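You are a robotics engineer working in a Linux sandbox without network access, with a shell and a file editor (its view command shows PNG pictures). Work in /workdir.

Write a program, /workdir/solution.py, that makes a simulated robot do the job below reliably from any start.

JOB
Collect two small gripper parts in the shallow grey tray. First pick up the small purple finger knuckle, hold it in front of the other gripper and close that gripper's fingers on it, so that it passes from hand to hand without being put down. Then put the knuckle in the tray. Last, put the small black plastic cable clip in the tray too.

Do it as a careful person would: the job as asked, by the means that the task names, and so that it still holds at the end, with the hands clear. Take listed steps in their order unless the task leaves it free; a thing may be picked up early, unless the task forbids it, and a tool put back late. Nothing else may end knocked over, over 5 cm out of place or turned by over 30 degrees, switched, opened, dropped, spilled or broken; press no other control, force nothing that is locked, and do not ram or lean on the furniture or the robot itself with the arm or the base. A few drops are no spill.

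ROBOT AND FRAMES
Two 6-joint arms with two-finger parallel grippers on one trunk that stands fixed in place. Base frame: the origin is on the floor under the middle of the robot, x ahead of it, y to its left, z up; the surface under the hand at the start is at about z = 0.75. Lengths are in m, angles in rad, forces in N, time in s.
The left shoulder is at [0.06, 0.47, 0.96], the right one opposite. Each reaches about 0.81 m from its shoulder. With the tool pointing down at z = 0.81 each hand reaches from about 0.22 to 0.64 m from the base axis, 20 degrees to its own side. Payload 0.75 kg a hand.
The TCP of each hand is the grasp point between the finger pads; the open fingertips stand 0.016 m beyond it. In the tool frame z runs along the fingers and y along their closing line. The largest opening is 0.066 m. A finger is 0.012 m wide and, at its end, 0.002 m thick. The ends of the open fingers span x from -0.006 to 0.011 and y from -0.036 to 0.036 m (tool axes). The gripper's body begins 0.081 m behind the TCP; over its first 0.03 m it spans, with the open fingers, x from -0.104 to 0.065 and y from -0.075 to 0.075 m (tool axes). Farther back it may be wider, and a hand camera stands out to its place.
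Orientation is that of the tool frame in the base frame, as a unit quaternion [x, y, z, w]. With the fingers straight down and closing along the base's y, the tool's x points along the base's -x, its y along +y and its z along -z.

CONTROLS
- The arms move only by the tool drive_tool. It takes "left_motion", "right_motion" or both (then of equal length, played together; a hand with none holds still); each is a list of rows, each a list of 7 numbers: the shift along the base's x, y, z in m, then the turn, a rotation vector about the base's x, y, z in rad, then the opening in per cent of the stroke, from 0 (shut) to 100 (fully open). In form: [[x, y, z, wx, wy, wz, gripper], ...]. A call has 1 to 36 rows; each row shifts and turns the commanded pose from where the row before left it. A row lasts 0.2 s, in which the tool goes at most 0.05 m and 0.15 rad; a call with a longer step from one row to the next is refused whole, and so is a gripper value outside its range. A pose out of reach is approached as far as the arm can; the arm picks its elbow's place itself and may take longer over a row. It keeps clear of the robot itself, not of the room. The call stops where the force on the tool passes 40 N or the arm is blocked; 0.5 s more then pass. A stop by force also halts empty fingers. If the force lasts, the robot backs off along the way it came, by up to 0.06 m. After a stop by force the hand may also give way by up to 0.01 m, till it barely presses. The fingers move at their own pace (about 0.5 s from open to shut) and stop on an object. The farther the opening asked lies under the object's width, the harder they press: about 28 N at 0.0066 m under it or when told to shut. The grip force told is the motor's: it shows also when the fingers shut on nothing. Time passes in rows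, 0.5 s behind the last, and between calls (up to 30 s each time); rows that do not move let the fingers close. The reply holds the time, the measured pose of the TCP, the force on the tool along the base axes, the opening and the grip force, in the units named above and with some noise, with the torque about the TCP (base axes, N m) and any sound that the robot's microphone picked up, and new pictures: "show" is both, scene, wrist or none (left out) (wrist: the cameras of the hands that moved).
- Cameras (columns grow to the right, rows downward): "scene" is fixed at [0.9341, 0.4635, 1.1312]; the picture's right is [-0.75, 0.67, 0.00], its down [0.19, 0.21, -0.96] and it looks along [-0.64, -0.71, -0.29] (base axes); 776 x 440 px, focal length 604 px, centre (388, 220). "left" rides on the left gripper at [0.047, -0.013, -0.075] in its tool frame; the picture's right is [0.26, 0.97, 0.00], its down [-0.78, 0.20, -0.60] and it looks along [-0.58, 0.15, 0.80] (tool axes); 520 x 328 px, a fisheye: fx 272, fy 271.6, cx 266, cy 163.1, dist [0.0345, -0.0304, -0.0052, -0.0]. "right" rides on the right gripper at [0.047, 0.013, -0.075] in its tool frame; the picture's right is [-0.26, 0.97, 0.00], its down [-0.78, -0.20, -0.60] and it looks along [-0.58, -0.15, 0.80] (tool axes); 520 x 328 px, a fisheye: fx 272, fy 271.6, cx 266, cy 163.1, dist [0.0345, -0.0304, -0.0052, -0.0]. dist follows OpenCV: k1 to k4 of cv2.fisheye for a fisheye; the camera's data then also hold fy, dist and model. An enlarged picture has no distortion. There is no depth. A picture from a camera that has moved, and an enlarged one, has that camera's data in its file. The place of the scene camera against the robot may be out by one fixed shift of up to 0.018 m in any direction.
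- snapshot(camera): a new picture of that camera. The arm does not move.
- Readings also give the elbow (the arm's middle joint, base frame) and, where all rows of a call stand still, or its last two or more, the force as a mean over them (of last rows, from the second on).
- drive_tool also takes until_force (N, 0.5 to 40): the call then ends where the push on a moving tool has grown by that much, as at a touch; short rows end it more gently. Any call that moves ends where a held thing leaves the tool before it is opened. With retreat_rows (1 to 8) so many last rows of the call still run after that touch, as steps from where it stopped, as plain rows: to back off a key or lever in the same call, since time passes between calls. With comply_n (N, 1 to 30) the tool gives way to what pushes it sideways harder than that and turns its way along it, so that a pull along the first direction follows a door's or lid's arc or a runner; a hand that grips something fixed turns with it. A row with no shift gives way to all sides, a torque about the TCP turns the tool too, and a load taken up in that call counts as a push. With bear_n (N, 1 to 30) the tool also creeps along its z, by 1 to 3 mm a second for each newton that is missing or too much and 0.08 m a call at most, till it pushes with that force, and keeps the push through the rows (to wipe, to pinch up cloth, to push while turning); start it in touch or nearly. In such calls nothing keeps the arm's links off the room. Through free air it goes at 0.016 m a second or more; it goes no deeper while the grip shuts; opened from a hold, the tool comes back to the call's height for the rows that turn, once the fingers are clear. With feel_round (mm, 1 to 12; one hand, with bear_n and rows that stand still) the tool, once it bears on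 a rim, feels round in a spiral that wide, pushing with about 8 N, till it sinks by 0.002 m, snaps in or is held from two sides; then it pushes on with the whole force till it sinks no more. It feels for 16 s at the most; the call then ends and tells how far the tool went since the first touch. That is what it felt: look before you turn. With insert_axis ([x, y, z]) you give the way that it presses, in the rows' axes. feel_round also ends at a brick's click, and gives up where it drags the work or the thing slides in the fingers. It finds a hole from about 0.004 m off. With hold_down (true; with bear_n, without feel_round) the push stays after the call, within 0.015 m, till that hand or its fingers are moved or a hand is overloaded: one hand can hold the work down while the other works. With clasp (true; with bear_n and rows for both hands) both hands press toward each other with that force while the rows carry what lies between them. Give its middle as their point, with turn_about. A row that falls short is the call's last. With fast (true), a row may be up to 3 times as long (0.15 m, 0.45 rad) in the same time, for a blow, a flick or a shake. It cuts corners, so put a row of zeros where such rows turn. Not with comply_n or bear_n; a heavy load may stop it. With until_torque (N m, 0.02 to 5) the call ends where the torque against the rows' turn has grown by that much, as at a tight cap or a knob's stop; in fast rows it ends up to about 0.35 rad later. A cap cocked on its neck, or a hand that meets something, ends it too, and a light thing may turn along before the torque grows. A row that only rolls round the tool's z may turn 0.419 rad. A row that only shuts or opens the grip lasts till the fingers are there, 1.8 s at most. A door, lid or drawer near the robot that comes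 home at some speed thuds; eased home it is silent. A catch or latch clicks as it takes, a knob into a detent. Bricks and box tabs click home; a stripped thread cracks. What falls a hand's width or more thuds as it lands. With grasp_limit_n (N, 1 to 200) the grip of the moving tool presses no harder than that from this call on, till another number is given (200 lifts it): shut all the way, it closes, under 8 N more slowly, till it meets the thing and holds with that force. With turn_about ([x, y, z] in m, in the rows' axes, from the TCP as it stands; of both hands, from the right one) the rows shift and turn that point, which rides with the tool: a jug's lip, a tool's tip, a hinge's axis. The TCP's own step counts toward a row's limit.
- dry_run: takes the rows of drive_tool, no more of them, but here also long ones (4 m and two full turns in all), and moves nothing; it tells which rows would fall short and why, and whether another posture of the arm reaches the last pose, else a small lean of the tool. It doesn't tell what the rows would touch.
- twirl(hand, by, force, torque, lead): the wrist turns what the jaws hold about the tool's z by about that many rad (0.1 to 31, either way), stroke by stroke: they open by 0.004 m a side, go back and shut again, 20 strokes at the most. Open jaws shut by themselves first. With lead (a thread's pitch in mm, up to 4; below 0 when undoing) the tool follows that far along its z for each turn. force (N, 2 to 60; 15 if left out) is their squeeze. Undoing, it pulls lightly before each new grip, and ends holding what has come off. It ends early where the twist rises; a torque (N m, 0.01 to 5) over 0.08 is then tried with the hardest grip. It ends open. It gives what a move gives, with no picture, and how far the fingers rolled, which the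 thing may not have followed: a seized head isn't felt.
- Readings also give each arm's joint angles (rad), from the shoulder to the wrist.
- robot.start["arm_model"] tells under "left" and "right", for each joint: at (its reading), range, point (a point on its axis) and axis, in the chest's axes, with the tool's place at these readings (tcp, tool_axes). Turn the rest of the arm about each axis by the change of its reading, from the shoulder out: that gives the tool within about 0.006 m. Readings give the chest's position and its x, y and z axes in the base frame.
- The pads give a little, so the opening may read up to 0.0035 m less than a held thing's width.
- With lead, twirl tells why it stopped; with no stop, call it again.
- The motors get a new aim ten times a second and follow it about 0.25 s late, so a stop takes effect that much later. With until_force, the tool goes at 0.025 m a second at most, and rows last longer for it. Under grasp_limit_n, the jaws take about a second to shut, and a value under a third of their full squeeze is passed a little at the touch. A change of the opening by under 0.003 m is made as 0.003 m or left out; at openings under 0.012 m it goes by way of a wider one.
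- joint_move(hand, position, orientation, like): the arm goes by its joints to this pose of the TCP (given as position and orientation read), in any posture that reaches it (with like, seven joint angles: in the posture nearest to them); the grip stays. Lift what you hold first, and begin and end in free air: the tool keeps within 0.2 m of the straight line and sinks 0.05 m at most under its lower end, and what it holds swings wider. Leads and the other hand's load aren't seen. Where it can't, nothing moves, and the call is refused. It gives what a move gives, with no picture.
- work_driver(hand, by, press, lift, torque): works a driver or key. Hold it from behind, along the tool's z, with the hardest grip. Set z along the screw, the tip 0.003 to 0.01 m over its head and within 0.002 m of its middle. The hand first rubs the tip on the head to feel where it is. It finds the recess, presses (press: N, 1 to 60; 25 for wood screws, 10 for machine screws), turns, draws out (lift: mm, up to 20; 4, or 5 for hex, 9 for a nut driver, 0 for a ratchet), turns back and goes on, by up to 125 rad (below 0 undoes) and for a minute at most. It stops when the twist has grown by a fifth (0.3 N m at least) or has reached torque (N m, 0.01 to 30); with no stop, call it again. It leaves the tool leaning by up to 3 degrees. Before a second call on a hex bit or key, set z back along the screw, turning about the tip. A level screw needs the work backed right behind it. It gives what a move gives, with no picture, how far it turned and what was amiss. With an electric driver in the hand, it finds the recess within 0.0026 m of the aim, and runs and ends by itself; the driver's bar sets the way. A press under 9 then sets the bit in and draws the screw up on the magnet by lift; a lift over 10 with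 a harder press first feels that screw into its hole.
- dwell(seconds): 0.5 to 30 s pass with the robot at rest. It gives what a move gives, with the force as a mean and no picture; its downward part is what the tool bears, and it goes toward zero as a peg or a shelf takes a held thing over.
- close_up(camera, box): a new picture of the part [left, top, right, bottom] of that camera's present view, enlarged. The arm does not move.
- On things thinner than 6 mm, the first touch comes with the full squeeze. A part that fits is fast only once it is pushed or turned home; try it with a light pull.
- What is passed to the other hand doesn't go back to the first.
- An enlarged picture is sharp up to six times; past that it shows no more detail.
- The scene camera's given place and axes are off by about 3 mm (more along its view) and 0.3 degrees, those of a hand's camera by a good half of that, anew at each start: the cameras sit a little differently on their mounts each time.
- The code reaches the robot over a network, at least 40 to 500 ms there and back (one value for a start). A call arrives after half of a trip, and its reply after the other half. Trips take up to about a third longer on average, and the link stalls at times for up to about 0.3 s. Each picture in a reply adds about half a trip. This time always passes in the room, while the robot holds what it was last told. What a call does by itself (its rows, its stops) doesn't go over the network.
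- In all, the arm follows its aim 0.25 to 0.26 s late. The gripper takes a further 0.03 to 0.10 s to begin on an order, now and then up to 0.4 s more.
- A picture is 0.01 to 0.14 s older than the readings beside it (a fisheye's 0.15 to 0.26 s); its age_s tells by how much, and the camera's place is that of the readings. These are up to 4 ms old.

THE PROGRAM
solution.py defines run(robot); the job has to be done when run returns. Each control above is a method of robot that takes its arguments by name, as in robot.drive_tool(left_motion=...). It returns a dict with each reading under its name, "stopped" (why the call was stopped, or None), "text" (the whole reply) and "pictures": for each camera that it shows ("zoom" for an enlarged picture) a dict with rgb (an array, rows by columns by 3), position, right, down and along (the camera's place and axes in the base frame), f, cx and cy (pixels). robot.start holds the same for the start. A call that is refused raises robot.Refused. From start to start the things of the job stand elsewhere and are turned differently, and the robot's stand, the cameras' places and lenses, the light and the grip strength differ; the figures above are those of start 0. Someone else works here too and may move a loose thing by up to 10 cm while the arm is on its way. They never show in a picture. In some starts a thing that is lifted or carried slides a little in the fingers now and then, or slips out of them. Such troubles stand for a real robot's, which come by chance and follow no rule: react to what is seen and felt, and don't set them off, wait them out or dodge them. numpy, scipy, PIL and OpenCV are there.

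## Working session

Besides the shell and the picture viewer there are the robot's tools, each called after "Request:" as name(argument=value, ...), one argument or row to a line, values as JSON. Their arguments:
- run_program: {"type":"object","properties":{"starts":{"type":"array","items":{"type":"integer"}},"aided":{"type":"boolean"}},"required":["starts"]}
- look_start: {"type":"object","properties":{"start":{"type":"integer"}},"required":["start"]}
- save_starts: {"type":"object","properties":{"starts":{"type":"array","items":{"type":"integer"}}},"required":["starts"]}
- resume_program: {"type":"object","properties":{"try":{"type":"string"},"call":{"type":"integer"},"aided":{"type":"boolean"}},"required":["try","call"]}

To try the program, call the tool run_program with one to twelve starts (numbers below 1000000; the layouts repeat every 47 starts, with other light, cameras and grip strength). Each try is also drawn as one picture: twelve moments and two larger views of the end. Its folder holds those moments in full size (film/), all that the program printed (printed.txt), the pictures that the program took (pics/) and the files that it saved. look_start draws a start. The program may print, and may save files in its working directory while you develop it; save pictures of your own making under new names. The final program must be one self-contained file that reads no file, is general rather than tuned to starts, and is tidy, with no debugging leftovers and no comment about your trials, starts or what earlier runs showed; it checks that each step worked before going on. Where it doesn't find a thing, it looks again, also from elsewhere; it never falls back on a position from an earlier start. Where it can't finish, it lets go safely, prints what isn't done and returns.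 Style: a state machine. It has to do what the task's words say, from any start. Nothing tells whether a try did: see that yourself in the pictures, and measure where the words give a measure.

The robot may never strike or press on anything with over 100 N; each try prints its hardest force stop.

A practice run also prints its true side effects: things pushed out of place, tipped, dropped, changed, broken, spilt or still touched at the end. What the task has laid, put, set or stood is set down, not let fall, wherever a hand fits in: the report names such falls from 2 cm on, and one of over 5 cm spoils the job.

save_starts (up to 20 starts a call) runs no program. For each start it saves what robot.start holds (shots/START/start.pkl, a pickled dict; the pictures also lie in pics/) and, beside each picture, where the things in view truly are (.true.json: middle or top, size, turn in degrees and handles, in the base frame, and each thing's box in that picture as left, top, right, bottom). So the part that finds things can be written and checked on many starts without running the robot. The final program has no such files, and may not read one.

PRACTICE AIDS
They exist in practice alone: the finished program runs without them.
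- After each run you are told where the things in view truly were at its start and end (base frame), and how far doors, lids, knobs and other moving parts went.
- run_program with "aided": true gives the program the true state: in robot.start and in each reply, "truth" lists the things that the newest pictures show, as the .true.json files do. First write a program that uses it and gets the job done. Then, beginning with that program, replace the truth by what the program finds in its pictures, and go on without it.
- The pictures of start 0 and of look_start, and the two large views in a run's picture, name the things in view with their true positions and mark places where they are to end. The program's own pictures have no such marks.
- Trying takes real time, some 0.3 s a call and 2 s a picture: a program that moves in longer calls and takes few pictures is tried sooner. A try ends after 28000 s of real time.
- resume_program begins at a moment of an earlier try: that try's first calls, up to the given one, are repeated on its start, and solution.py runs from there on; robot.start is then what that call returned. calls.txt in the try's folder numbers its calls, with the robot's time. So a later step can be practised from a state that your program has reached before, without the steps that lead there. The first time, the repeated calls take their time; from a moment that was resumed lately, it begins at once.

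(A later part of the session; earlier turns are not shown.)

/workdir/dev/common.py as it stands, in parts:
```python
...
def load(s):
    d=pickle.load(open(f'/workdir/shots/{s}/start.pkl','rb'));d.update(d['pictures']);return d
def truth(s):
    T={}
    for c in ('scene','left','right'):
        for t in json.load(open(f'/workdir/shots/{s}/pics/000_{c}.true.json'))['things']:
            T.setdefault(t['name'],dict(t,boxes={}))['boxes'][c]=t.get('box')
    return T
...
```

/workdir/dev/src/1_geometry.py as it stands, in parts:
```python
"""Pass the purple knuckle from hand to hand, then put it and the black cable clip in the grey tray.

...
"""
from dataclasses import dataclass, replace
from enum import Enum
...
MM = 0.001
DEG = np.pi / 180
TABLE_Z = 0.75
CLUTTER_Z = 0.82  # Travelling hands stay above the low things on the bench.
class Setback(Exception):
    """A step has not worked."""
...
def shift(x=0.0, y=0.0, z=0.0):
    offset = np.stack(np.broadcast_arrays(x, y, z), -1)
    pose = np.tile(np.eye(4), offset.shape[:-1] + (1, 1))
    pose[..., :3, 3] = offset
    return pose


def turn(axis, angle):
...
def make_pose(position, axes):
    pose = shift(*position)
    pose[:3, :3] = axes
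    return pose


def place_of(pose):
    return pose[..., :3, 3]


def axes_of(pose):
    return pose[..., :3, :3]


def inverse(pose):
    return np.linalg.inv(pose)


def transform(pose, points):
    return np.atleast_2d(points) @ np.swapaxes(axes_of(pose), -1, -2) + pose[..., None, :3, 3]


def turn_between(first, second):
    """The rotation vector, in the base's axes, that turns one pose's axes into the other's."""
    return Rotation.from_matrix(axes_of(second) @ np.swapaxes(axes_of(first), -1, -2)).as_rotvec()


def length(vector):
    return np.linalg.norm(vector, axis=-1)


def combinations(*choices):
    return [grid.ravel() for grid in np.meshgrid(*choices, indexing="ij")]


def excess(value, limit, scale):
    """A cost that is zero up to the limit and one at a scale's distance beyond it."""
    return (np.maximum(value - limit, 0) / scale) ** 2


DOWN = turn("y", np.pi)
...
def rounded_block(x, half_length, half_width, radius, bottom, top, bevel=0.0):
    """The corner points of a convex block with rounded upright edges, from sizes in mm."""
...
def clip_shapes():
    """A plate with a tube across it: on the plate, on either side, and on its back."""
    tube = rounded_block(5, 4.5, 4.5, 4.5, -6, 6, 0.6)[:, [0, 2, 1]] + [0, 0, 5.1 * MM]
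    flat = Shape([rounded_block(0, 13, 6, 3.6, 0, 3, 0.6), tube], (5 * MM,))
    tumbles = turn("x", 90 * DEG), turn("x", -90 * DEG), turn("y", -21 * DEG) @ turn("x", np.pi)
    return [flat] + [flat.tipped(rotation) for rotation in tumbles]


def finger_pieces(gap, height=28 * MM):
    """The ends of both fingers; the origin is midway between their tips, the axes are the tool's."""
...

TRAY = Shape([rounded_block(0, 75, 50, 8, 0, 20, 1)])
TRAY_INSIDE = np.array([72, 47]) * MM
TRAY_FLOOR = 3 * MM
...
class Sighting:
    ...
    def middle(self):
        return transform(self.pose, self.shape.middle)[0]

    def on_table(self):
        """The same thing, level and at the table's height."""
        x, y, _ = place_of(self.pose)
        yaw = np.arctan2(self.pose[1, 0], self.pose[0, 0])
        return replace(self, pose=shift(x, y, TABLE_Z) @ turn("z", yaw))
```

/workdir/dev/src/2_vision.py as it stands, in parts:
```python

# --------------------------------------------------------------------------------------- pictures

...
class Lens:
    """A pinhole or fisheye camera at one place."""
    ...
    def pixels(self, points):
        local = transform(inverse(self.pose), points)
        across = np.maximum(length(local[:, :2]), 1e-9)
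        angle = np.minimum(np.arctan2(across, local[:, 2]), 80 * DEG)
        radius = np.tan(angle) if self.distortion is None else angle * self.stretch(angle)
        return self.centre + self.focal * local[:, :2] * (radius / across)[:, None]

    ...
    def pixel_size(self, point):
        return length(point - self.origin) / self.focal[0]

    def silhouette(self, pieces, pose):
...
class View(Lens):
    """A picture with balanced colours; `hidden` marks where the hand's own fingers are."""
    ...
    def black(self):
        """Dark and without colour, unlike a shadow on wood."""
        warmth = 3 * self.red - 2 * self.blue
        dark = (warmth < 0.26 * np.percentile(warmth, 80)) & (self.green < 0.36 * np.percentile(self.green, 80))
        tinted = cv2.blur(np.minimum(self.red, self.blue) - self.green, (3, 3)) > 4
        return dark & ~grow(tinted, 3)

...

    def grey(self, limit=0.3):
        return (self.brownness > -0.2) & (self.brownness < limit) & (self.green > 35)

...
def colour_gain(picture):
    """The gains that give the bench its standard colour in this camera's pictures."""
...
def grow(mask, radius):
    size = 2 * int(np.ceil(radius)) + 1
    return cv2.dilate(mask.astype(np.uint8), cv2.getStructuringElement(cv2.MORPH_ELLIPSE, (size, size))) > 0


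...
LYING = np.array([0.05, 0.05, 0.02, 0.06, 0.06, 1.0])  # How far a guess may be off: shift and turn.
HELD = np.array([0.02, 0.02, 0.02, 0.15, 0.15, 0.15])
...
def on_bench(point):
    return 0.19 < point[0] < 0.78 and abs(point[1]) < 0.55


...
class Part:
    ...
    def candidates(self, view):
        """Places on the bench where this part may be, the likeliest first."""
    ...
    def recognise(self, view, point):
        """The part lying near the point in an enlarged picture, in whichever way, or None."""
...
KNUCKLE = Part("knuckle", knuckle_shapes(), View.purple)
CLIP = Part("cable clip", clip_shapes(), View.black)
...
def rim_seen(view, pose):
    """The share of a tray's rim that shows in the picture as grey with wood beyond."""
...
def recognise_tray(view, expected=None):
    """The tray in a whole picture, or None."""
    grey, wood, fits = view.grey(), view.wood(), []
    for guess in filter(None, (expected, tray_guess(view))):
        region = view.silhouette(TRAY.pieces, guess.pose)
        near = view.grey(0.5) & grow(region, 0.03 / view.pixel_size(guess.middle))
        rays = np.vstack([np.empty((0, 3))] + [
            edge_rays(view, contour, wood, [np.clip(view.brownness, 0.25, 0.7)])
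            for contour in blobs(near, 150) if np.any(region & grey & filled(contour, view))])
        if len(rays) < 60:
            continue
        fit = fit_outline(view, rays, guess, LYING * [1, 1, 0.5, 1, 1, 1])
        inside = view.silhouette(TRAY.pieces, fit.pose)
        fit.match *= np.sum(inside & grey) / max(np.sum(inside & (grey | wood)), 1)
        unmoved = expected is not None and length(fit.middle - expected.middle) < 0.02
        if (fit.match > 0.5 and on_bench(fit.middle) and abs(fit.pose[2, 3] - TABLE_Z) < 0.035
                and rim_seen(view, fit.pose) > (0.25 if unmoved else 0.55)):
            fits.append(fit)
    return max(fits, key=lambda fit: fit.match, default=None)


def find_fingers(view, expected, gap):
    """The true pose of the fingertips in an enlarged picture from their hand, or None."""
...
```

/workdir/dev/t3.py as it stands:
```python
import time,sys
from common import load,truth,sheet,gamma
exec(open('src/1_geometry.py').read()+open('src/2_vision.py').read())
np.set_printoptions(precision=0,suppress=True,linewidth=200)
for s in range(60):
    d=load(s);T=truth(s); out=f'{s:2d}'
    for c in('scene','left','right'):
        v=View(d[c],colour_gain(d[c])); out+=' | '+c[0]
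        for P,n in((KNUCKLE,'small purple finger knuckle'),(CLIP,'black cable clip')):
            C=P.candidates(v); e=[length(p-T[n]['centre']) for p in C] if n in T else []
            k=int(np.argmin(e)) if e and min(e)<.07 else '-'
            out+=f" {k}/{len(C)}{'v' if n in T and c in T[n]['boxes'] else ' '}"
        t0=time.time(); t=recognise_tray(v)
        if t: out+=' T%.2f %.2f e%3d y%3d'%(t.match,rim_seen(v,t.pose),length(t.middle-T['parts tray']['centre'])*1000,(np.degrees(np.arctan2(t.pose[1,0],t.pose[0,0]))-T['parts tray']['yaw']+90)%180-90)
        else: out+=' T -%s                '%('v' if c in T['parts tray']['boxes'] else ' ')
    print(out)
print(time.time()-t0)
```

```bash
cd /workdir/dev; python - <<'E'
p='src/2_vision.py'; s=open(p).read()
s=s.replace('''        warmth = 3 * self.red - 2 * self.blue
        dark = (warmth < 0.26 * np.percentile(warmth, 80)) & (self.green < 0.36 * np.percentile(self.green, 80))
''','''        light = np.percentile(self.green, 80)
        dark = (3 * self.red - 2 * self.blue < 0.74 * light) & (self.green < 0.36 * light)
''')
s=s.replace("def grey(self, limit=0.3)","def grey(self, limit=0.25)")
a=s.index("        inside = view.silhouette(TRAY.pieces, fit.pose)"); b=s.index("    return max(fits, key=lambda fit: fit.match, default=None)")
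s=s[:a]+'''        inside = view.silhouette([TRAY.points[TRAY.points[:, 2] > TRAY.middle[2]]], fit.pose)
        fit.match *= np.sum(inside & grey) / max(np.sum(inside & (view.green > 60)), np.sum(inside & grey), 1)
        unmoved = expected is not None and length(fit.middle - expected.middle) < 0.025
        least_match, least_rim = (0.65, 0.2) if unmoved else (0.78, 0.55)
        if (fit.match > least_match and rim_seen(view, fit.pose) > least_rim
                and on_bench(fit.middle) and abs(fit.pose[2, 3] - TABLE_Z) < 0.035):
            if expected is not None and fit.pose[:3, 0] @ expected.pose[:3, 0] < 0:
                fit.pose = fit.pose @ turn("z", np.pi)
            fits.append(fit)
'''+s[b:]
open(p,'w').write(s)
p='src/1_geometry.py'; s=open(p).read()
s=s.replace("rounded_block(0, 75, 50, 8, 0, 20, 1)","rounded_block(0, 75, 50, 10, 0, 20, 1.5)").replace("tube], (5 * MM,))","tube], (4 * MM,))")
open(p,'w').write(s)
E
python t3.py > /tmp/o.txt; grep -c 's [^|]*T0' /tmp/o.txt; grep -E 'e[1-9][0-9][0-9]' /tmp/o.txt; grep -E '\| s [^|]*(-/|T -)' /tmp/o.txt
cd src
cat > 3_arm.py <<'E'


# ------------------------------------------------------------------------------------------- arms

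UPPER_ARM, FOREARM, HAND = np.hypot(0.0595, 0.3), 0.3, 0.1998
ELBOW_OFFSET = np.arctan2(0.0595, 0.3)
FRICTION = np.array([2.2, 19, 6, 3, 4, 2.5]) * 1e-3  # How far each joint trails its aim (rad).
FULL_GAP = 0.066
DECK_X, DECK_Z = 0.2, 0.832  # The front and the top of the slab that carries the arms.
BODY = np.array([  # The gripper's outermost points from the fingertips: cameras and rail.
    (x, side * y, z) for side in (1, -1) for x, y, z in (
        (0.062, 0.03, -0.094), (0.02, 0.075, -0.097), (-0.02, 0.075, -0.097),
        (-0.107, 0.025, -0.097), (-0.118, 0.025, -0.155))])
TOO_HARD = 40  # No pose is used that costs more than this.


class Arm:
    """One arm. Its poses are those of the point midway between the fingertips."""

    def __init__(self, robot, side, readings):
        self.robot, self.side, self.readings = robot, side, readings
        self.outward = 1 if side == "left" else -1
        self.shoulder = np.array([0.06, 0.47 * self.outward, 0.96])
        self.tips = shift(3.1 * MM, 0, 16.2 * MM)
        self.calibrated = False
        self.gap = FULL_GAP
        self.held = None  # A Sighting of what the fingers hold, from the fingertips.

    @property
    def tool(self):
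        axes = Rotation.from_quat(self.readings[f"{self.side}_orientation"]).as_matrix()
        return make_pose(self.readings[f"{self.side}_position"], axes)

    @property
    def pose(self):
        return self.tool @ self.tips

    @property
    def width(self):
        return self.readings[f"{self.side}_gripper_width"]

    def pose_at(self, joints):
        waist, shoulder, elbow, twist, pitch, roll = np.moveaxis(joints, -1, 0)
        return (shift(*self.shoulder) @ turn("z", waist) @ turn("y", shoulder + ELBOW_OFFSET) @ shift(z=UPPER_ARM)
                @ turn("y", elbow - ELBOW_OFFSET) @ shift(z=FOREARM)
                @ turn("z", twist) @ turn("y", pitch) @ turn("z", roll) @ shift(z=HAND) @ self.tips)

    def wrist_at(self, pose):
        return place_of(pose @ inverse(self.tips) @ shift(z=-HAND)) - self.shoulder

    def joints_at(self, pose):
        wrist = self.wrist_at(pose)
        x, y, z = np.moveaxis(wrist, -1, 0)
        bend = np.arccos(np.clip((length(wrist) ** 2 - UPPER_ARM ** 2 - FOREARM ** 2) / (2 * UPPER_ARM * FOREARM), -1, 1))
        waist = np.arctan2(y, x)
        lean = np.arctan2(np.hypot(x, y), z) - np.arctan2(FOREARM * np.sin(bend), UPPER_ARM + FOREARM * np.cos(bend))
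        rest = turn("y", -lean - bend) @ turn("z", -waist) @ pose
        return np.stack([waist, lean - ELBOW_OFFSET, bend + ELBOW_OFFSET,
                         np.arctan2(rest[..., 1, 2], rest[..., 0, 2]),
                         np.arccos(np.clip(rest[..., 2, 2], -1, 1)),
                         np.arctan2(rest[..., 2, 1], -rest[..., 2, 0])], -1)

    def strain(self, pose):
        """The cost of a pose for being near the ends of the joints' ranges, the bench or the robot."""
        _, shoulder, elbow, twist, pitch, roll = np.moveaxis(self.joints_at(pose), -1, 0)
        stretch = length(self.wrist_at(pose))
        body = transform(pose, BODY)
        floor = np.where(body[..., 0] < DECK_X, DECK_Z, TABLE_Z)
        return (excess(stretch, 0.575, 0.01) + excess(stretch, 0.594, 0.001)
                + excess(shoulder, 1.12, 0.04) + excess(shoulder, 1.18, 0.005) + excess(elbow, 2.7, 0.05)
                + excess(abs(pitch - 1.2), 0.75, 0.04) + excess(abs(twist), 2.7, 0.06) + excess(abs(roll), 2.7, 0.06)
                + excess(floor - body[..., 2], -0.035, 0.005).max(-1))

    def leaning(self, point, lean):
        """The hand at the point, with its fingers pointing down and away from the shoulder."""
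        away = point - self.shoulder
        return (shift(*np.moveaxis(point, -1, 0)) @ turn("z", np.arctan2(away[..., 1], away[..., 0]))
                @ turn("y", -lean) @ DOWN)

    def headroom(self, pose):
        """How far the hand and what it holds stay above everything low on the bench."""
        ends = self.held_points() if self.held else np.zeros((1, 3))
        points = transform(pose, np.vstack([BODY, ends, np.zeros(3)]))
        return np.min(points[..., 2] - np.where(points[..., 0] < DECK_X, DECK_Z + 0.02, CLUTTER_Z), axis=-1)

    def held_points(self):
        return transform(self.held.pose, self.held.shape.points)

    def play(self, steps):
        """Run rows of shifts and turns, and check that nothing stopped them or was lost."""
        opening = 100 * min(self.gap / FULL_GAP, 1.0)
        rows = [[*map(float, step), float(opening)] for step in steps]
        for first in range(0, len(rows), 36):
            reply = self.robot.drive_tool(**{f"{self.side}_motion": rows[first:first + 36]})
            self.readings.update(reply)
            if self.held and self.width < 4 * MM:
                self.held = None
                raise Setback(f"the part has slipped from the {self.side} hand")
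            if reply["stopped"]:
                raise Setback(f"the {self.side} arm was stopped: {reply['stopped']}")

    def grip(self, gap):
        self.gap = gap
        self.play(np.zeros((3, 6)))

    def follow(self, path, pace):
        """Run along a path of joint angles, starting and ending gently and aiming ahead of friction."""
        poses = self.pose_at(path)
        effort = np.max([length(np.diff(place_of(poses), axis=0)) / pace,
                         length(turn_between(poses[:-1], poses[1:])) / 0.1,
                         abs(np.diff(path, axis=0)).max(axis=1) / 0.14], axis=0)
        effort = np.r_[0, np.cumsum(effort + 1e-9)]
        count = int(np.ceil(effort[-1])) + 2
        speed = np.minimum(np.minimum(np.arange(count), np.arange(count)[::-1]) + 1, 3)
        timed = np.array([np.interp(effort[-1] * np.cumsum(speed) / speed.sum(), effort, joint) for joint in path.T]).T
        last_stretch = path[-1] - path[max(np.searchsorted(effort, effort[-1] - 1.5) - 1, 0)]
        lead = FRICTION * np.sign(last_stretch) * (abs(last_stretch) > 1.2e-3)
        aims = self.pose_at(np.vstack([path[0], timed + lead, path[-1] + lead, path[-1]])) @ inverse(self.tips)
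        self.play(np.c_[np.diff(place_of(aims), axis=0), turn_between(aims[:-1], aims[1:])])

    def line(self, start, goal):
        shares = np.linspace(0, 1, 12)[:, None]
        poses = shift(*(place_of(start) + shares * (place_of(goal) - place_of(start))).T)
        poses[:, :3, :3] = Rotation.from_rotvec(shares * turn_between(start, goal)).as_matrix() @ axes_of(start)
        return self.joints_at(poses)

    def move(self, goal, tolerance=1.5 * MM, pace=0.015):
        """Go straight to a pose nearby, and make up for falling short."""
        for _ in range(3):
            self.follow(self.line(self.pose, goal), pace)
            if length(place_of(goal) - place_of(self.pose)) < tolerance:
                break

    def travel(self, goal):
        """Go to any pose by the joints, high enough to pass over the things on the bench."""
        start = self.pose
        above_start, above_goal = (shift(z=max(-self.headroom(pose), 0)) @ pose for pose in (start, goal))
        shares = np.linspace(0, 1, 60)
        first, last = self.joints_at(above_start), self.joints_at(above_goal)
        level = first + shares[:, None] * (last - first)
        for lift in np.arange(0, 0.5, 0.02):
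            arc = level - lift * np.outer(np.sin(np.pi * shares), [0, 1, 0, 0, 0, 0])
            if self.headroom(self.pose_at(arc)).min() > -3 * MM:
                break
        self.follow(np.vstack([self.line(start, above_start), arc, self.line(above_goal, goal)]), 0.028)
        if length(place_of(goal) - place_of(self.pose)) > 6 * MM:
            self.move(goal, 6 * MM)

    def back_off(self, distance):
        self.move(self.pose @ shift(z=-distance), 0.02)

    def park(self):
        goal = self.leaning(np.array([0.3, 0.33 * self.outward, 0.98]), 0.0)
        if length(place_of(goal) - place_of(self.pose)) > 0.02:
            self.travel(goal)


# ------------------------------------------------------------------------------------------ plans

PLAY = 14 * MM  # The fingers are opened this much wider than what they take or let go of.
LOOK_BACK = shift(0.018, 0, -0.075)  # From a grip to where the hand's camera has a good view of it.


def cheapest(cost, *choices):
    best = np.argmin(cost)
    return (cost[best], *(choice[best] for choice in choices))


def plan_grip(arm, sighting, for_hand_over=False):
    """The cost and the pose, from the part, of the best grip; it leans only as far as reach needs."""
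    shape = sighting.shape
    along, lean, tip, yaw, roll = combinations(
        shape.grips, np.arange(-45, 46, 5) * DEG, np.arange(-20, 21, 4) * DEG, np.arange(-24, 25, 8) * DEG, (0, np.pi))
    height = 1.5 * MM + 4.9 * MM * abs(np.sin(lean)) + (shape.size[1] + PLAY + 2 * MM) / 2 * abs(np.sin(tip))
    grips = (shift(along) @ turn("z", yaw) @ shift(-3 * MM * np.sin(lean), 0, height)
             @ turn("y", lean) @ turn("x", tip) @ DOWN @ turn("z", roll))
    poses = sighting.pose @ grips
    cost = (arm.strain(poses) + (lean / 0.35) ** 2 + (tip / 0.11) ** 2 + (yaw / 0.18) ** 2
            + excess(height, shape.size[2] / 2 + MM, MM)
            + 0.25 * abs(arm.joints_at(poses)[:, 5] - arm.joints_at(arm.pose)[5]))
    if for_hand_over:
        cost += excess(-lean * np.sign(along), 0, DEG)
    return cheapest(cost, grips)


def finger_profile():
    """Points round a finger's end, as seen along the closing line."""
    corners = finger_pieces(0, 0.02)[0][[4, 0, 2, 6]] * [1, 0, 1]
    return np.vstack([np.linspace(first, last, 12) for first, last in zip(corners, corners[1:])])


def plan_hand_over(giver, receiver):
    """The cost, the giver's pose, and the receiver's grip from the knuckle.

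    The knuckle is held upright by its lower boss. The receiver takes the upper one from the other
    side, with its fingers closing the same way and its camera above, looking down on the knuckle.
    """
    held = giver.held
    giver_tips = inverse(held.pose)
    upright = shift(*held.shape.middle) @ turn("z", np.pi if giver_tips[0, 3] > 0 else 0.0)

    slant, along, depth = combinations(np.arange(130, 171, 10) * DEG, [9 * MM, 11 * MM], [4 * MM, 2 * MM])
    grips = upright @ shift(along) @ turn("y", slant) @ DOWN @ shift(z=depth)
    profile = finger_profile()
    apart = transform(grips, profile)[:, :, None] - transform(giver_tips, profile)
    room = length(apart[..., [0, 2]]).min(axis=(1, 2))
    grip_cost = (((slant - 150 * DEG) / 0.2) ** 2 + excess(along, 9 * MM, 1.5 * MM) + excess(-depth, -4 * MM, 1.5 * MM)
                 + excess(-room, -7 * MM, 0.8 * MM))

    choice, x, z, heading, tilt = combinations(np.arange(len(grips)), (0.4, 0.44), (0.88, 0.9, 0.92, 0.95),
                                               np.arange(-40, 41, 10) * DEG, np.arange(-10, 41, 10) * DEG)
    knuckle = (shift(x, 0, z) @ turn("z", heading - giver.outward * np.pi / 2) @ turn("y", tilt - np.pi / 2)
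               @ inverse(upright))
    giving, taking = knuckle @ giver_tips, knuckle @ grips[choice.astype(int)]
    cost = (grip_cost[choice.astype(int)] + giver.strain(giving) + receiver.strain(taking)
            + receiver.strain(taking @ LOOK_BACK)
            + excess(-giver.headroom(giving), 0, 0.01) + excess(-receiver.headroom(taking), 0, 0.01)
            + (heading / 0.6) ** 2 + (tilt / 0.3) ** 2 + (z - 0.88) / 0.05 + (0.44 - x) / 0.1)
    return cheapest(cost, giving, grips[choice.astype(int)])


def lowest_on(surface_z, poses, points):
    """The poses, raised or lowered till the lowest of the hand's points is at the surface."""
    return shift(z=surface_z - transform(poses, points)[..., 2].min(axis=-1)) @ poses


def plan_place(arm, tray, held, taken=()):
    """The cost and the pose, from the tray, where the held part rests on its floor, clear of the rest."""
    x, y, lean, roll = combinations(np.arange(-45, 46, 7.5) * MM, np.arange(-20, 21, 10) * MM,
                                    np.arange(0, 46, 5) * DEG, np.arange(-60, 61, 30) * DEG)
    spots = np.c_[x, y, np.zeros(len(x))]
    part = transform(held.pose, held.shape.points[::4])
    fingers = np.vstack([piece for height in np.arange(1, 5) * 0.01
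                         for piece in finger_pieces(held.shape.size[1] + PLAY, height)])
    points = np.vstack([part, fingers])
    poses = inverse(tray.pose) @ arm.leaning(transform(tray.pose, spots), lean) @ turn("z", roll)
    middles = transform(poses, held.middle)[:, 0]
    poses = lowest_on(TRAY_FLOOR, shift(x - middles[:, 0], y - middles[:, 1]) @ poses, points)

    placed = transform(poses, points)
    low = placed[..., 2] < TRAY.size[2] + 6 * MM
    to_wall = np.where(low, np.min(TRAY_INSIDE - abs(placed[..., :2]), axis=-1), 1).min(axis=1)
    slope = np.arccos(np.minimum(abs((poses @ held.pose)[:, 2, 2]), 1))
    cost = (arm.strain(tray.pose @ poses) + excess(-to_wall, -0.022, 0.004) + (slope / 0.35) ** 2
            + excess(lean, 20 * DEG, 0.15) + (roll / 0.8) ** 2)
    for other in taken:
        cost += excess(-np.where(low, length(placed[..., :2] - other[:2]), 1).min(axis=1), -0.036, 0.005)
    if not taken:
        cost += excess(-abs(x), -0.03, 0.02)
    return cheapest(cost, poses)
E
cat > 4_job.py <<'E'


# ------------------------------------------------------------------------------------------- eyes


class Eyes:
    """The scene camera and the two hand cameras."""

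    def __init__(self, robot, arms):
        self.robot, self.arms = robot, arms
        self.first = robot.start["pictures"]
        self.gains = {camera: colour_gain(picture) for camera, picture in self.first.items()}
        self.mounts = {side: inverse(arm.tool) @ Lens(self.first[side]).pose for side, arm in arms.items()}

    def lens(self, camera):
        pose = self.arms[camera].tool @ self.mounts[camera] if camera in self.arms else None
        return Lens(self.first[camera], pose)

    def view(self, camera, picture):
        view = View(picture, self.gains[camera])
        if camera in self.arms:
            arm = self.arms[camera]
            fingers = view.silhouette(finger_pieces(arm.width, 0.04), arm.pose)
            view.hidden = grow(fingers, 0.8 * MM / view.pixel_size(place_of(arm.pose)))
        return view

    def look(self, camera):
        return self.view(camera, self.robot.snapshot(camera=camera)["pictures"][camera])

    def zoom(self, camera, point, radius):
        """An enlarged picture of what lies within the radius round the point."""
        lens = self.lens(camera)
        half = np.clip(radius / lens.pixel_size(point), 30, lens.size[1] / 2)
        centre = np.clip(lens.pixels(point)[0], half, lens.size - half)
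        box = [int(edge) for edge in (*(centre - half), *(centre + half))]
        return self.view(camera, self.robot.close_up(camera=camera, box=box)["pictures"]["zoom"])

    def calibrate(self, arm):
        """Measure where the wide open fingertips stand from the hand's camera."""
        if not arm.calibrated and arm.width > FULL_GAP - MM:
            fingers = find_fingers(self.zoom(arm.side, place_of(arm.pose), 0.048), arm.pose, FULL_GAP)
            if fingers:
                arm.tips = shift(*place_of(inverse(arm.tool) @ fingers.pose))
                arm.calibrated = True

    def find(self, camera, part, view=None, where=lambda point: True):
        """The part, if this camera shows it at a place that passes the test, or None."""
        for point in list(filter(where, part.candidates(view or self.look(camera))))[:4]:
            sighting = part.recognise(self.zoom(camera, point, 0.03), point)
            if sighting:
                return sighting
        return None

    def follow(self, arm, part, expected, slack, radius=0.027):
        return part.follow(self.zoom(arm.side, expected.middle, radius), expected, slack)


# -------------------------------------------------------------------------------------------- job


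class State(Enum):
    SURVEY = "survey"
    PICK_KNUCKLE = "pick_knuckle"
    HAND_OVER = "hand_over"
    PLACE_KNUCKLE = "place_knuckle"
    PICK_CLIP = "pick_clip"
    PLACE_CLIP = "place_clip"
    CHECK = "check"
    RECOVER = "recover"
    GIVE_UP = "give_up"
    DONE = "done"


class Job:
    """Each state is the method of its name, and returns the state that follows."""

    TRIES = 7  # Setbacks that one state may have.
    LOOKOUTS = [(0.36, 0.12), (0.5, 0.06), (0.3, -0.02), (0.52, -0.08), (0.33, 0.27), (0.46, 0.2)]

    def __init__(self, robot):
        self.robot = robot
        readings = dict(robot.start)
        self.arms = {side: Arm(robot, side, readings) for side in ("left", "right")}
        self.eyes = Eyes(robot, self.arms)
        self.giver, self.receiver = self.arms["left"], self.arms["right"]
        self.carrier = self.receiver  # The arm that last took a part toward the tray.
        self.tray = None
        self.picked_at = None
        self.passed = False
        self.stored = {}  # For each part seen in the tray, by name: where, from the tray.

    def run(self):
        state, setbacks = State.SURVEY, Counter()
        while state is not State.DONE:
            try:
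                state = getattr(self, state.value)()
            except (Setback, self.robot.Refused) as trouble:
                print(f"{state.value}: {trouble}")
                setbacks[state] += 1
                state = State.RECOVER if setbacks[state] < self.TRIES else State.GIVE_UP

    # The states

    def survey(self):
        for arm in self.arms.values():
            self.eyes.calibrate(arm)
        self.tray = self.search("tray", lambda camera: recognise_tray(self.eyes.look(camera))).on_table()
        return State.PICK_KNUCKLE

    def pick_knuckle(self):
        if self.passed and self.lies_in_tray(KNUCKLE):
            return State.PICK_CLIP
        knuckle = self.locate(KNUCKLE)
        if self.passed:
            self.pick(self.receiver, KNUCKLE, knuckle)
            return State.PLACE_KNUCKLE
        self.giver = min(self.arms.values(), key=lambda arm: (
            plan_grip(arm, knuckle, True)[0] + self.placing_cost(self.other(arm), knuckle)))
        self.receiver = self.other(self.giver)
        self.pick(self.giver, KNUCKLE, knuckle, True)
        return State.HAND_OVER

    def hand_over(self):
        giver, receiver = self.giver, self.receiver
        grip = self.present()
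        knuckle = replace(giver.held, pose=giver.pose @ giver.held.pose)
        receiver.gap = FULL_GAP
        receiver.travel(knuckle.pose @ grip @ LOOK_BACK)
        self.eyes.calibrate(receiver)
        knuckle = (self.eyes.follow(receiver, KNUCKLE, knuckle, HELD, 0.045)
                   or self.eyes.follow(receiver, KNUCKLE, knuckle, HELD, 0.08))
        if not knuckle:
            raise Setback(f"the {receiver.side} hand does not see the knuckle")
        self.take(receiver, KNUCKLE, knuckle, grip, HELD)

        giver.held = None
        self.passed = True
        giver.grip(knuckle.shape.size[1] + PLAY)
        giver.back_off(0.06)
        if receiver.width < 4 * MM:
            raise Setback("the knuckle has not stayed in the other hand")
        giver.gap = FULL_GAP
        giver.park()
        return State.PLACE_KNUCKLE

    def place_knuckle(self):
        self.place(self.receiver, KNUCKLE)
        return State.PICK_CLIP

    def pick_clip(self):
        clip = self.locate(CLIP)
        if self.over_tray(clip.middle) and self.lies_in_tray(CLIP):
            return State.CHECK
        arm = min(self.arms.values(), key=lambda arm: (
            plan_grip(arm, clip)[0] + self.placing_cost(arm, clip) + 2 * (arm is not self.carrier)))
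        self.pick(arm, CLIP, clip)
        return State.PLACE_CLIP

    def place_clip(self):
        self.place(self.carrier, CLIP)
        return State.CHECK

    def check(self):
        for part in KNUCKLE, CLIP:
            if not self.lies_in_tray(part):
                raise Setback(f"the {part.name} is not seen in the tray")
        for arm in self.arms.values():
            arm.park()
        print("Done: the knuckle has passed from hand to hand, and it and the clip lie in the tray.")
        return State.DONE

    def recover(self):
        """Draw the empty hands back, and go on from what is held and what lies in the tray."""
        for arm in self.arms.values():
            if arm.held and arm.width < 4 * MM:
                arm.held = None
            if not arm.held:
                if arm.gap < FULL_GAP:
                    arm.grip(max(arm.gap, 0.028))
                    arm.back_off(0.05)
                    arm.grip(FULL_GAP)
                if self.other(arm).held:
                    arm.park()
        if self.tray is None:
            return State.SURVEY
        if KNUCKLE.name in self.stored:
            return State.PLACE_CLIP if self.carrier.held else State.PICK_CLIP
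        if self.receiver.held:
            self.passed = True
            return State.PLACE_KNUCKLE
        return State.HAND_OVER if self.giver.held else State.PICK_KNUCKLE

    def give_up(self):
        for arm in sorted(self.arms.values(), key=lambda arm: arm.held is not None):
            try:
                if arm.held:
                    self.put_back(arm)
                arm.gap = FULL_GAP
                arm.park()
            except (Setback, self.robot.Refused) as trouble:
                print(f"give_up: {trouble}")
        undone = [] if self.passed else ["passing the knuckle from hand to hand"]
        undone += [f"putting the {part.name} in the tray" for part in (KNUCKLE, CLIP) if part.name not in self.stored]
        print("Not done:", "; ".join(undone or ["moving the hands clear"]))
        return State.DONE

    # Looking for things

    def other(self, arm):
        return self.arms["right" if arm.side == "left" else "left"]

    def search(self, name, spot):
        """Try each camera where it is, then the hands' cameras from over the bench."""
        for camera in "scene", self.carrier.side, self.other(self.carrier).side:
            if sighting := spot(camera):
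                return sighting
        for arm in self.carrier, self.other(self.carrier):
            if self.other(arm).held:
                continue
            self.other(arm).park()
            for x, y in self.LOOKOUTS:
                poses = arm.leaning(np.array([x, y * arm.outward, 0.89]), np.arange(0, 41, 5) * DEG)
                arm.travel(cheapest(arm.strain(poses) + np.arange(len(poses)) / 2, poses)[1])
                if sighting := spot(arm.side) or spot("scene"):
                    return sighting
        raise Setback(f"the {name} is nowhere to be seen")

    def locate(self, part):
        return self.search(part.name, lambda camera: self.eyes.find(camera, part)).on_table()

    def over_tray(self, point, tray=None):
        return np.all(abs(transform(inverse((tray or self.tray).pose), point)[0, :2]) < TRAY.size[:2] / 2)

    def lies_in_tray(self, part):
        """Whether one picture shows the tray with the part in it."""
        self.stored.pop(part.name, None)
        for camera in self.carrier.side, "scene":
            view = self.eyes.look(camera)
            if tray := recognise_tray(view, self.tray):
                self.tray = tray.on_table()
                sighting = self.eyes.find(camera, part, view, lambda point: length(point - tray.middle) < 0.11)
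                if sighting and self.over_tray(sighting.middle, tray):
                    self.stored[part.name] = transform(inverse(tray.pose), sighting.middle)[0]
                    return True
        return False

    # Handling things

    def placing_cost(self, arm, sighting):
        held = replace(sighting, pose=inverse(DOWN))
        return plan_place(arm, self.tray, held)[0]

    def pick(self, arm, part, sighting, for_hand_over=False):
        self.other(arm).park()
        arm.gap = FULL_GAP
        for _ in range(4):
            cost, grip = plan_grip(arm, sighting, for_hand_over)
            if cost > TOO_HARD:
                raise Setback(f"the {part.name} is out of the {arm.side} arm's reach")
            lookout = sighting.pose @ grip @ LOOK_BACK
            if length(turn_between(arm.pose, lookout)) > 0.5 or length(place_of(lookout) - place_of(arm.pose)) > 0.04:
                arm.travel(lookout)
            elif sighting.match > 1:
                break
            self.eyes.calibrate(arm)
            sighting = (part.recognise(self.eyes.zoom(arm.side, sighting.middle, 0.045), sighting.middle)
                        or self.eyes.find(arm.side, part))
            if not sighting:
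                raise Setback(f"the {part.name} is not where it was seen")
            sighting.match += 1
        else:
            raise Setback(f"the {part.name} does not keep its place")
        self.take(arm, part, sighting, grip, LYING)
        self.carrier, self.picked_at = arm, sighting.middle
        arm.move(shift(z=0.04) @ arm.pose, 0.02, 0.01)

    def take(self, arm, part, sighting, grip, slack):
        """Bring the fingers round the part, looking on the way, and close them on it."""
        width = sighting.shape.size[1]
        arm.gap = width + PLAY
        goal = sighting.pose @ grip
        for back in 0.03, 0.0, 0.0, 0.0:
            arm.move(goal @ shift(z=-back), 2.5 * MM if back else 1.5 * MM, 0.015 if back else 0.008)
            seen = self.eyes.follow(arm, part, sighting, slack)
            if not seen and not back:
                break
            if not seen or length(seen.middle - sighting.middle) > 0.015:
                raise Setback(f"the {part.name} is no longer where it was")
            sighting = seen
            goal = sighting.pose @ grip if back else make_pose(place_of(sighting.pose @ grip), axes_of(goal))
            if np.all(abs(place_of(inverse(arm.pose) @ goal)) < np.array([2, 2, 1.5]) * MM):
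                break
        arm.grip(width + 3 * MM)
        arm.grip(0.0)
        if not width - 4.5 * MM < arm.width < width + 2.5 * MM:
            raise Setback(f"the fingers closed to {arm.width / MM:.1f} mm, which is not the {part.name}'s width")
        in_hand = inverse(arm.pose) @ sighting.pose
        arm.held = replace(sighting, pose=shift(y=-transform(in_hand, place_of(grip))[0, 1]) @ in_hand)

    def check_hold(self, arm, part):
        """See how the part sits in the fingers; tells how far it has slid."""
        expected = replace(arm.held, pose=arm.pose @ arm.held.pose)
        seen = self.eyes.follow(arm, part, expected, HELD * [0.3, 0.3, 0.3, 1, 1, 1], 0.032)
        if not seen:
            return 0.0
        before = arm.held_points()
        arm.held = replace(seen, pose=inverse(arm.pose) @ seen.pose)
        return length(arm.held_points() - before).max()

    def present(self):
        """Hold the knuckle out for the other hand; gives that hand's grip."""
        self.check_hold(self.giver, KNUCKLE)
        for _ in range(3):
            cost, pose, grip = plan_hand_over(self.giver, self.receiver)
            if cost > TOO_HARD:
                self.put_back(self.giver)
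                raise Setback("the knuckle sits badly for the other hand, and is taken anew")
            self.giver.travel(pose)
            if self.check_hold(self.giver, KNUCKLE) < 2.5 * MM:
                break
        return grip

    def place(self, arm, part):
        self.carrier = arm
        tray, taken = self.tray, list(self.stored.values())
        for _ in range(4):
            cost, pose = plan_place(arm, tray, arm.held, taken)
            if cost > TOO_HARD:
                raise Setback(f"the tray is out of the {arm.side} arm's reach")
            arm.travel(shift(z=0.025) @ tray.pose @ pose @ shift(0.045, 0, -0.055))
            if tray := recognise_tray(self.eyes.look(arm.side), tray):
                cost, pose = plan_place(arm, tray, arm.held, taken)
                self.tray = tray.on_table()
            if tray and cost <= TOO_HARD:
                arm.move(shift(z=0.032) @ tray.pose @ pose, 4 * MM)
                seen = recognise_tray(self.eyes.look(arm.side), tray)
                if seen and length(transform(seen.pose, place_of(pose)) - transform(tray.pose, place_of(pose))) < 0.012:
                    break
            tray = self.tray = self.search("tray", lambda camera: recognise_tray(self.eyes.look(camera), self.tray)).on_table()
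        else:
            raise Setback("the tray does not keep its place")
        self.set_down(arm, make_pose(place_of(seen.pose @ pose), axes_of(tray.pose @ pose)))
        arm.gap = FULL_GAP
        arm.travel(shift(z=0.025) @ tray.pose @ pose @ shift(0.045, 0, -0.055))
        if not self.lies_in_tray(part):
            raise Setback(f"the {part.name} is not seen in the tray")

    def set_down(self, arm, pose):
        arm.move(pose, 2 * MM, 0.008)
        width, arm.held = arm.width, None
        arm.grip(width + PLAY)
        arm.move(shift(z=0.04) @ arm.pose, 0.02, 0.01)

    def put_back(self, arm):
        """Set what the hand holds down where it was picked up."""
        poses = arm.leaning(self.picked_at, np.arange(0, 41, 5) * DEG)
        poses = lowest_on(TABLE_Z, poses, np.vstack([arm.held_points(), np.zeros(3)]))
        pose = cheapest(arm.strain(poses) + np.arange(len(poses)) / 2, poses)[1]
        self.other(arm).park()
        arm.travel(shift(z=0.04) @ pose)
        self.set_down(arm, pose)


def run(robot):
    Job(robot).run()
E
sed -i 's/^from dataclasses import dataclass, replace/from collections import Counter\nfrom dataclasses import dataclass, replace/' 1_geometry.py
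cd ..; cat > t7.py <<'E'
import time,sys,pickle,glob
from common import load,truth,sheet,gamma
exec(''.join(open(f).read() for f in sorted(glob.glob('src/*.py'))))
np.set_printoptions(precision=2,suppress=True,linewidth=200)
def S(sh,t): return Sighting(sh,shift(*t['centre'][:2],.75)@turn('z',t['yaw']*DEG))
tilt=lambda T:np.degrees(np.arccos(-T[2,2]))
for s in range(47):
    d=load(s);T=truth(s); A={h:Arm(None,h,d) for h in('left','right')}
    k=S(KNUCKLE.shapes[0],T['small purple finger knuckle']); c=S(CLIP.shapes[0],T['black cable clip']); tr=S(TRAY,T['parts tray'])
    t0=time.time(); g,r=A['left'],A['right']
    c1,grip=plan_grip(g,k,True); g.held=replace(k,pose=inverse(grip)); t1=time.time()
    c2,P,grip2=plan_hand_over(g,r); t2=time.time(); R=P@g.held.pose@grip2; r.held=replace(k,pose=inverse(grip2))
    c3,pl=plan_place(r,tr,r.held); t3=time.time(); spot=transform(pl,r.held.middle)[0]
    c4,gc=plan_grip(r,c); r.held=replace(c,pose=inverse(gc)); c5,pc=plan_place(r,tr,r.held,[spot])
    print(s,'pick %.1f %2.0f'%(c1,tilt(grip)),'ho %.1f'%c2,place_of(P),'%3.0f %3.0f'%(tilt(P),tilt(R)),g.joints_at(P)[3:],r.joints_at(R)[3:],'pl %.1f %2.0f'%(c3,tilt(pl)),'clip %.1f %2.0f'%(c4,tilt(gc)),'pl %.1f %2.0f'%(c5,tilt(pc)),'%.0f'%(1000*length(transform(pc,r.held.middle)[0]-spot)))
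print(t1-t0,t2-t1,t3-t2)
E
python t7.py
```

```text
57
13 | s 0/1v 0/1v T0.92 0.97 e  8 y  0 | l 0/1v 0/3v T0.83 0.64 e419 y-79 | r 0/1v -/1v T -v                
 3 | s 0/1v -/2v T0.91 0.96 e 12 y  0 | l 0/1v -/3v T -v                 | r 0/1v -/0v T -v                
11 | s 0/1v 0/1v T -v                 | l 0/1v -/0v T -v                 | r 0/1v -/1v T -v                
18 | s 0/1v -/0v T0.93 0.99 e 18 y  0 | l 0/1v -/0v T -v                 | r 0/1v -/1v T0.89 0.96 e 17 y  0
28 | s 0/1v -/3v T0.85 0.71 e 18 y  0 | l 0/1v 0/3v T -v                 | r -/0v -/0v T0.94 0.89 e 11 y  1
30 | s -/0v 0/1v T0.92 0.99 e  7 y  0 | l -/0v 0/4v T -v                 | r -/0v 0/2v T0.89 0.86 e 17 y  0
40 | s 0/1v 0/3v T -v                 | l 0/1v 0/5v T -v                 | r -/0v 0/2v T0.92 0.83 e  6 y  0
50 | s 0/1v -/2v T0.92 0.99 e 10 y  0 | l 0/1v -/1v T -v                 | r -/0v 0/2v T0.87 0.74 e 14 y  0
53 | s 0/1v 0/3v T -v                 | l 0/1v 0/2v T -v                 | r 0/1v 1/2v T -v                
0 pick 0.2  0 ho 2.9 [ 0.44 -0.    0.91]  80  70 [-1.87  1.02 -0.79] [1.61 0.88 1.05] pl 1.0 25 clip 0.2  0 pl 8.7 35 53
1 pick 0.1  0 ho 2.9 [ 0.44 -0.    0.91]  80  70 [-1.87  1.02 -0.79] [1.61 0.88 1.05] pl 1.0 25 clip 0.1  0 pl 9.2 35 53
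2 pick 0.3  5 ho 3.0 [ 0.44 -0.    0.94]  85  70 [-1.93  1.08 -0.78] [1.56 0.88 1.14] pl 0.9 20 clip 0.3  5 pl 6.6 30 45
3 pick 0.1  0 ho 2.9 [ 0.44 -0.    0.91]  80  70 [-1.87  1.02 -0.79] [1.61 0.88 1.05] pl 1.0 25 clip 0.1  0 pl 5.7 30 46
4 pick 4.2 21 ho 3.8 [0.44 0.   0.94]  89  80 [-2.24  1.04 -0.68] [1.8  0.99 0.91] pl 0.3 20 clip 0.1  0 pl 0.1  5 53
5 pick 1.0 11 ho 2.3 [ 0.44 -0.    0.94]  90  70 [-2.1   1.12 -0.65] [1.56 0.88 1.14] pl 0.6 20 clip 0.7 11 pl 0.0 10 61
6 pick 0.0  0 ho 2.9 [ 0.44 -0.    0.91]  80  70 [-1.87  1.02 -0.79] [1.61 0.88 1.05] pl 0.4 20 clip 0.3  0 pl 0.9 15 54
7 pick 0.3  0 ho 2.9 [ 0.44 -0.    0.91]  80  70 [-1.87  1.02 -0.79] [1.61 0.88 1.05] pl 0.4 20 clip 0.0  0 pl 0.2  5 53
8 pick 0.4  0 ho 2.9 [ 0.44 -0.    0.91]  80  70 [-1.87  1.02 -0.79] [1.61 0.88 1.05] pl 0.3 20 clip 0.3  5 pl 0.4  5 53
9 pick 0.0  0 ho 2.3 [ 0.44 -0.    0.87]  80  70 [-1.91  1.04  2.42] [1.69 0.88 0.94] pl 31.7 45 clip 0.2  5 pl 46.8 35 34
10 pick 0.2  0 ho 2.9 [ 0.44 -0.    0.91]  80  70 [-1.87  1.02 -0.79] [1.61 0.88 1.05] pl 1.0 25 clip 3.1  9 pl 7.6 35 53
11 pick 0.1  0 ho 2.3 [ 0.44 -0.    0.87]  80  70 [-1.91  1.04  2.42] [1.69 0.88 0.94] pl 1.4 25 clip 0.3  0 pl 15.7 45 46
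12 pick 4.3 40 ho 2.6 [ 0.44 -0.    0.94] 130  60 [-2.49  1.76  2.61] [1.24 0.82 1.44] pl 0.3 20 clip 0.3  0 pl 0.0  0 53
13 pick 7.2 17 ho 2.1 [0.44 0.   0.94]  85  70 [-2.34  0.92 -0.48] [1.56 0.88 1.14] pl 1.2 25 clip 0.1  0 pl 9.7 30 54
14 pick 0.4  0 ho 2.9 [ 0.44 -0.    0.91]  80  70 [-1.87  1.02 -0.79] [1.61 0.88 1.05] pl 3.6 30 clip 0.1  0 pl 6.9 35 54
15 pick 1.3 16 ho 3.3 [ 0.44 -0.    0.94]  95  70 [-2.17  1.21 -0.59] [1.56 0.88 1.14] pl 0.4 20 clip 0.1  0 pl 0.2  5 56
16 pick 0.3  0 ho 2.9 [ 0.44 -0.    0.91]  80  70 [-1.87  1.02 -0.79] [1.61 0.88 1.05] pl 1.1 20 clip 0.1  0 pl 4.6 30 54
17 pick 0.3  0 ho 2.9 [ 0.44 -0.    0.91]  80  70 [-1.87  1.02 -0.79] [1.61 0.88 1.05] pl 2.0 30 clip 0.3  0 pl 9.3 35 54
18 pick 0.0  0 ho 2.3 [ 0.44 -0.    0.87]  80  70 [-1.91  1.04  2.42] [1.69 0.88 0.94] pl 0.7 20 clip 0.7 15 pl 0.6  0 54
19 pick 1.4 16 ho 2.0 [ 0.44 -0.    0.89]  95  70 [-2.02  1.31  2.5 ] [1.65 0.88 0.99] pl 4.8 30 clip 0.2  0 pl 18.3 40 56
20 pick 0.3  0 ho 2.9 [ 0.44 -0.    0.91]  80  70 [-1.87  1.02 -0.79] [1.61 0.88 1.05] pl 0.6 15 clip 0.1  0 pl 0.1  5 53
21 pick 0.8 15 ho 2.1 [ 0.44 -0.    0.89]  95  70 [-2.1   1.28  2.56] [1.65 0.88 0.99] pl 1.0 25 clip 0.0  0 pl 7.4 30 45
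22 pick 7.5 41 ho 1.6 [0.44 0.   0.94] 128  60 [-2.55  1.73  2.42] [1.34 0.62 1.45] pl 0.4 20 clip 0.4  0 pl 1.6 15 53
23 pick 0.0  0 ho 2.9 [ 0.44 -0.    0.91]  80  70 [-1.87  1.02 -0.79] [1.61 0.88 1.05] pl 1.0 25 clip 0.1  0 pl 7.3 30 46
24 pick 0.1  0 ho 2.9 [ 0.44 -0.    0.91]  80  70 [-1.87  1.02 -0.79] [1.61 0.88 1.05] pl 0.9 20 clip 0.2  0 pl 0.1  5 68
25 pick 0.3  0 ho 2.9 [ 0.44 -0.    0.91]  80  70 [-1.87  1.02 -0.79] [1.61 0.88 1.05] pl 0.2 20 clip 0.2  0 pl 0.7 10 68
26 pick 0.1  0 ho 2.3 [ 0.44 -0.    0.87]  80  70 [-1.91  1.04  2.42] [1.69 0.88 0.94] pl 1.7 25 clip 0.2  0 pl 12.6 40 46
27 pick 0.3  0 ho 2.9 [ 0.44 -0.    0.91]  80  70 [-1.87  1.02 -0.79] [1.61 0.88 1.05] pl 0.6 20 clip 0.3  0 pl 0.4  0 53
28 pick 0.2  0 ho 2.9 [ 0.44 -0.    0.91]  80  70 [-1.87  1.02 -0.79] [1.61 0.88 1.05] pl 0.2 20 clip 0.3  0 pl 0.1  5 61
29 pick 0.1  0 ho 2.3 [ 0.44 -0.    0.87]  80  70 [-1.91  1.04  2.42] [1.69 0.88 0.94] pl 0.3 20 clip 0.2  0 pl 0.0  0 60
30 pick 0.0  0 ho 2.9 [ 0.44 -0.    0.91]  80  70 [-1.87  1.02 -0.79] [1.61 0.88 1.05] pl 0.4 20 clip 0.0  0 pl 2.2 25 45
31 pick 0.2  0 ho 2.9 [ 0.44 -0.    0.91]  80  70 [-1.87  1.02 -0.79] [1.61 0.88 1.05] pl 0.4 20 clip 0.1  0 pl 0.5  5 61
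32 pick 0.1  0 ho 2.9 [ 0.44 -0.    0.91]  80  70 [-1.87  1.02 -0.79] [1.61 0.88 1.05] pl 0.3 20 clip 0.1  0 pl 0.1  5 53
33 pick 0.1  0 ho 2.3 [ 0.44 -0.    0.87]  80  70 [-1.91  1.04  2.42] [1.69 0.88 0.94] pl 0.3 20 clip 0.3  0 pl 0.3  5 53
34 pick 0.0  0 ho 2.9 [ 0.44 -0.    0.91]  80  70 [-1.87  1.02 -0.79] [1.61 0.88 1.05] pl 6.8 35 clip 0.1  0 pl 11.3 35 49
35 pick 1.0 15 ho 2.1 [ 0.44 -0.    0.89]  95  70 [-2.1   1.28  2.56] [1.65 0.88 0.99] pl 1.0 25 clip 0.0  0 pl 5.8 30 45
36 pick 0.1  0 ho 2.3 [ 0.44 -0.    0.87]  80  70 [-1.91  1.04  2.42] [1.69 0.88 0.94] pl 0.3 20 clip 0.6  4 pl 0.5  5 61
37 pick 1.5 20 ho 1.8 [ 0.44 -0.    0.91] 110  60 [-2.34  1.49  2.66] [1.31 0.8  1.34] pl 0.5 20 clip 0.0  0 pl 0.2 10 61
38 pick 1.9  9 ho 2.2 [ 0.44 -0.    0.89]  95  60 [-1.94  1.35  2.45] [1.36 0.79 1.28] pl 0.2 20 clip 0.4  0 pl 0.1  5 53
39 pick 0.3  0 ho 2.9 [ 0.44 -0.    0.91]  80  70 [-1.87  1.02 -0.79] [1.61 0.88 1.05] pl 1.0 25 clip 0.3  0 pl 13.6 35 38
40 pick 0.3  0 ho 2.9 [ 0.44 -0.    0.91]  80  70 [-1.87  1.02 -0.79] [1.61 0.88 1.05] pl 0.3 20 clip 0.3  0 pl 0.7 15 54
41 pick 0.3  0 ho 2.9 [ 0.44 -0.    0.91]  80  70 [-1.87  1.02 -0.79] [1.61 0.88 1.05] pl 1.4 25 clip 0.3  0 pl 10.3 30 56
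42 pick 3.0 25 ho 2.4 [ 0.44 -0.    0.91] 104  70 [-2.06  1.47  2.64] [1.62 0.88 1.05] pl 1.6 25 clip 0.1  0 pl 13.4 35 57
43 pick 6.7 23 ho 3.6 [0.44 0.   0.94]  88  80 [-2.34  0.99 -0.61] [1.8  0.99 0.91] pl 1.0 10 clip 2.9 25 pl 6.5 20 45
44 pick 0.4  0 ho 2.9 [ 0.44 -0.    0.91]  80  70 [-1.87  1.02 -0.79] [1.61 0.88 1.05] pl 0.6 15 clip 0.3  5 pl 0.1 10 53
45 pick 0.4  5 ho 3.0 [ 0.44 -0.    0.94]  85  70 [-1.93  1.08 -0.78] [1.56 0.88 1.14] pl 0.3 20 clip 0.0  0 pl 0.3  5 56
46 pick 0.2  0 ho 2.9 [ 0.44 -0.    0.91]  80  70 [-1.87  1.02 -0.79] [1.61 0.88 1.05] pl 1.8 25 clip 0.4 10 pl 8.5 25 50
0.01064157485961914 0.09327912330627441 0.051841020584106445
```

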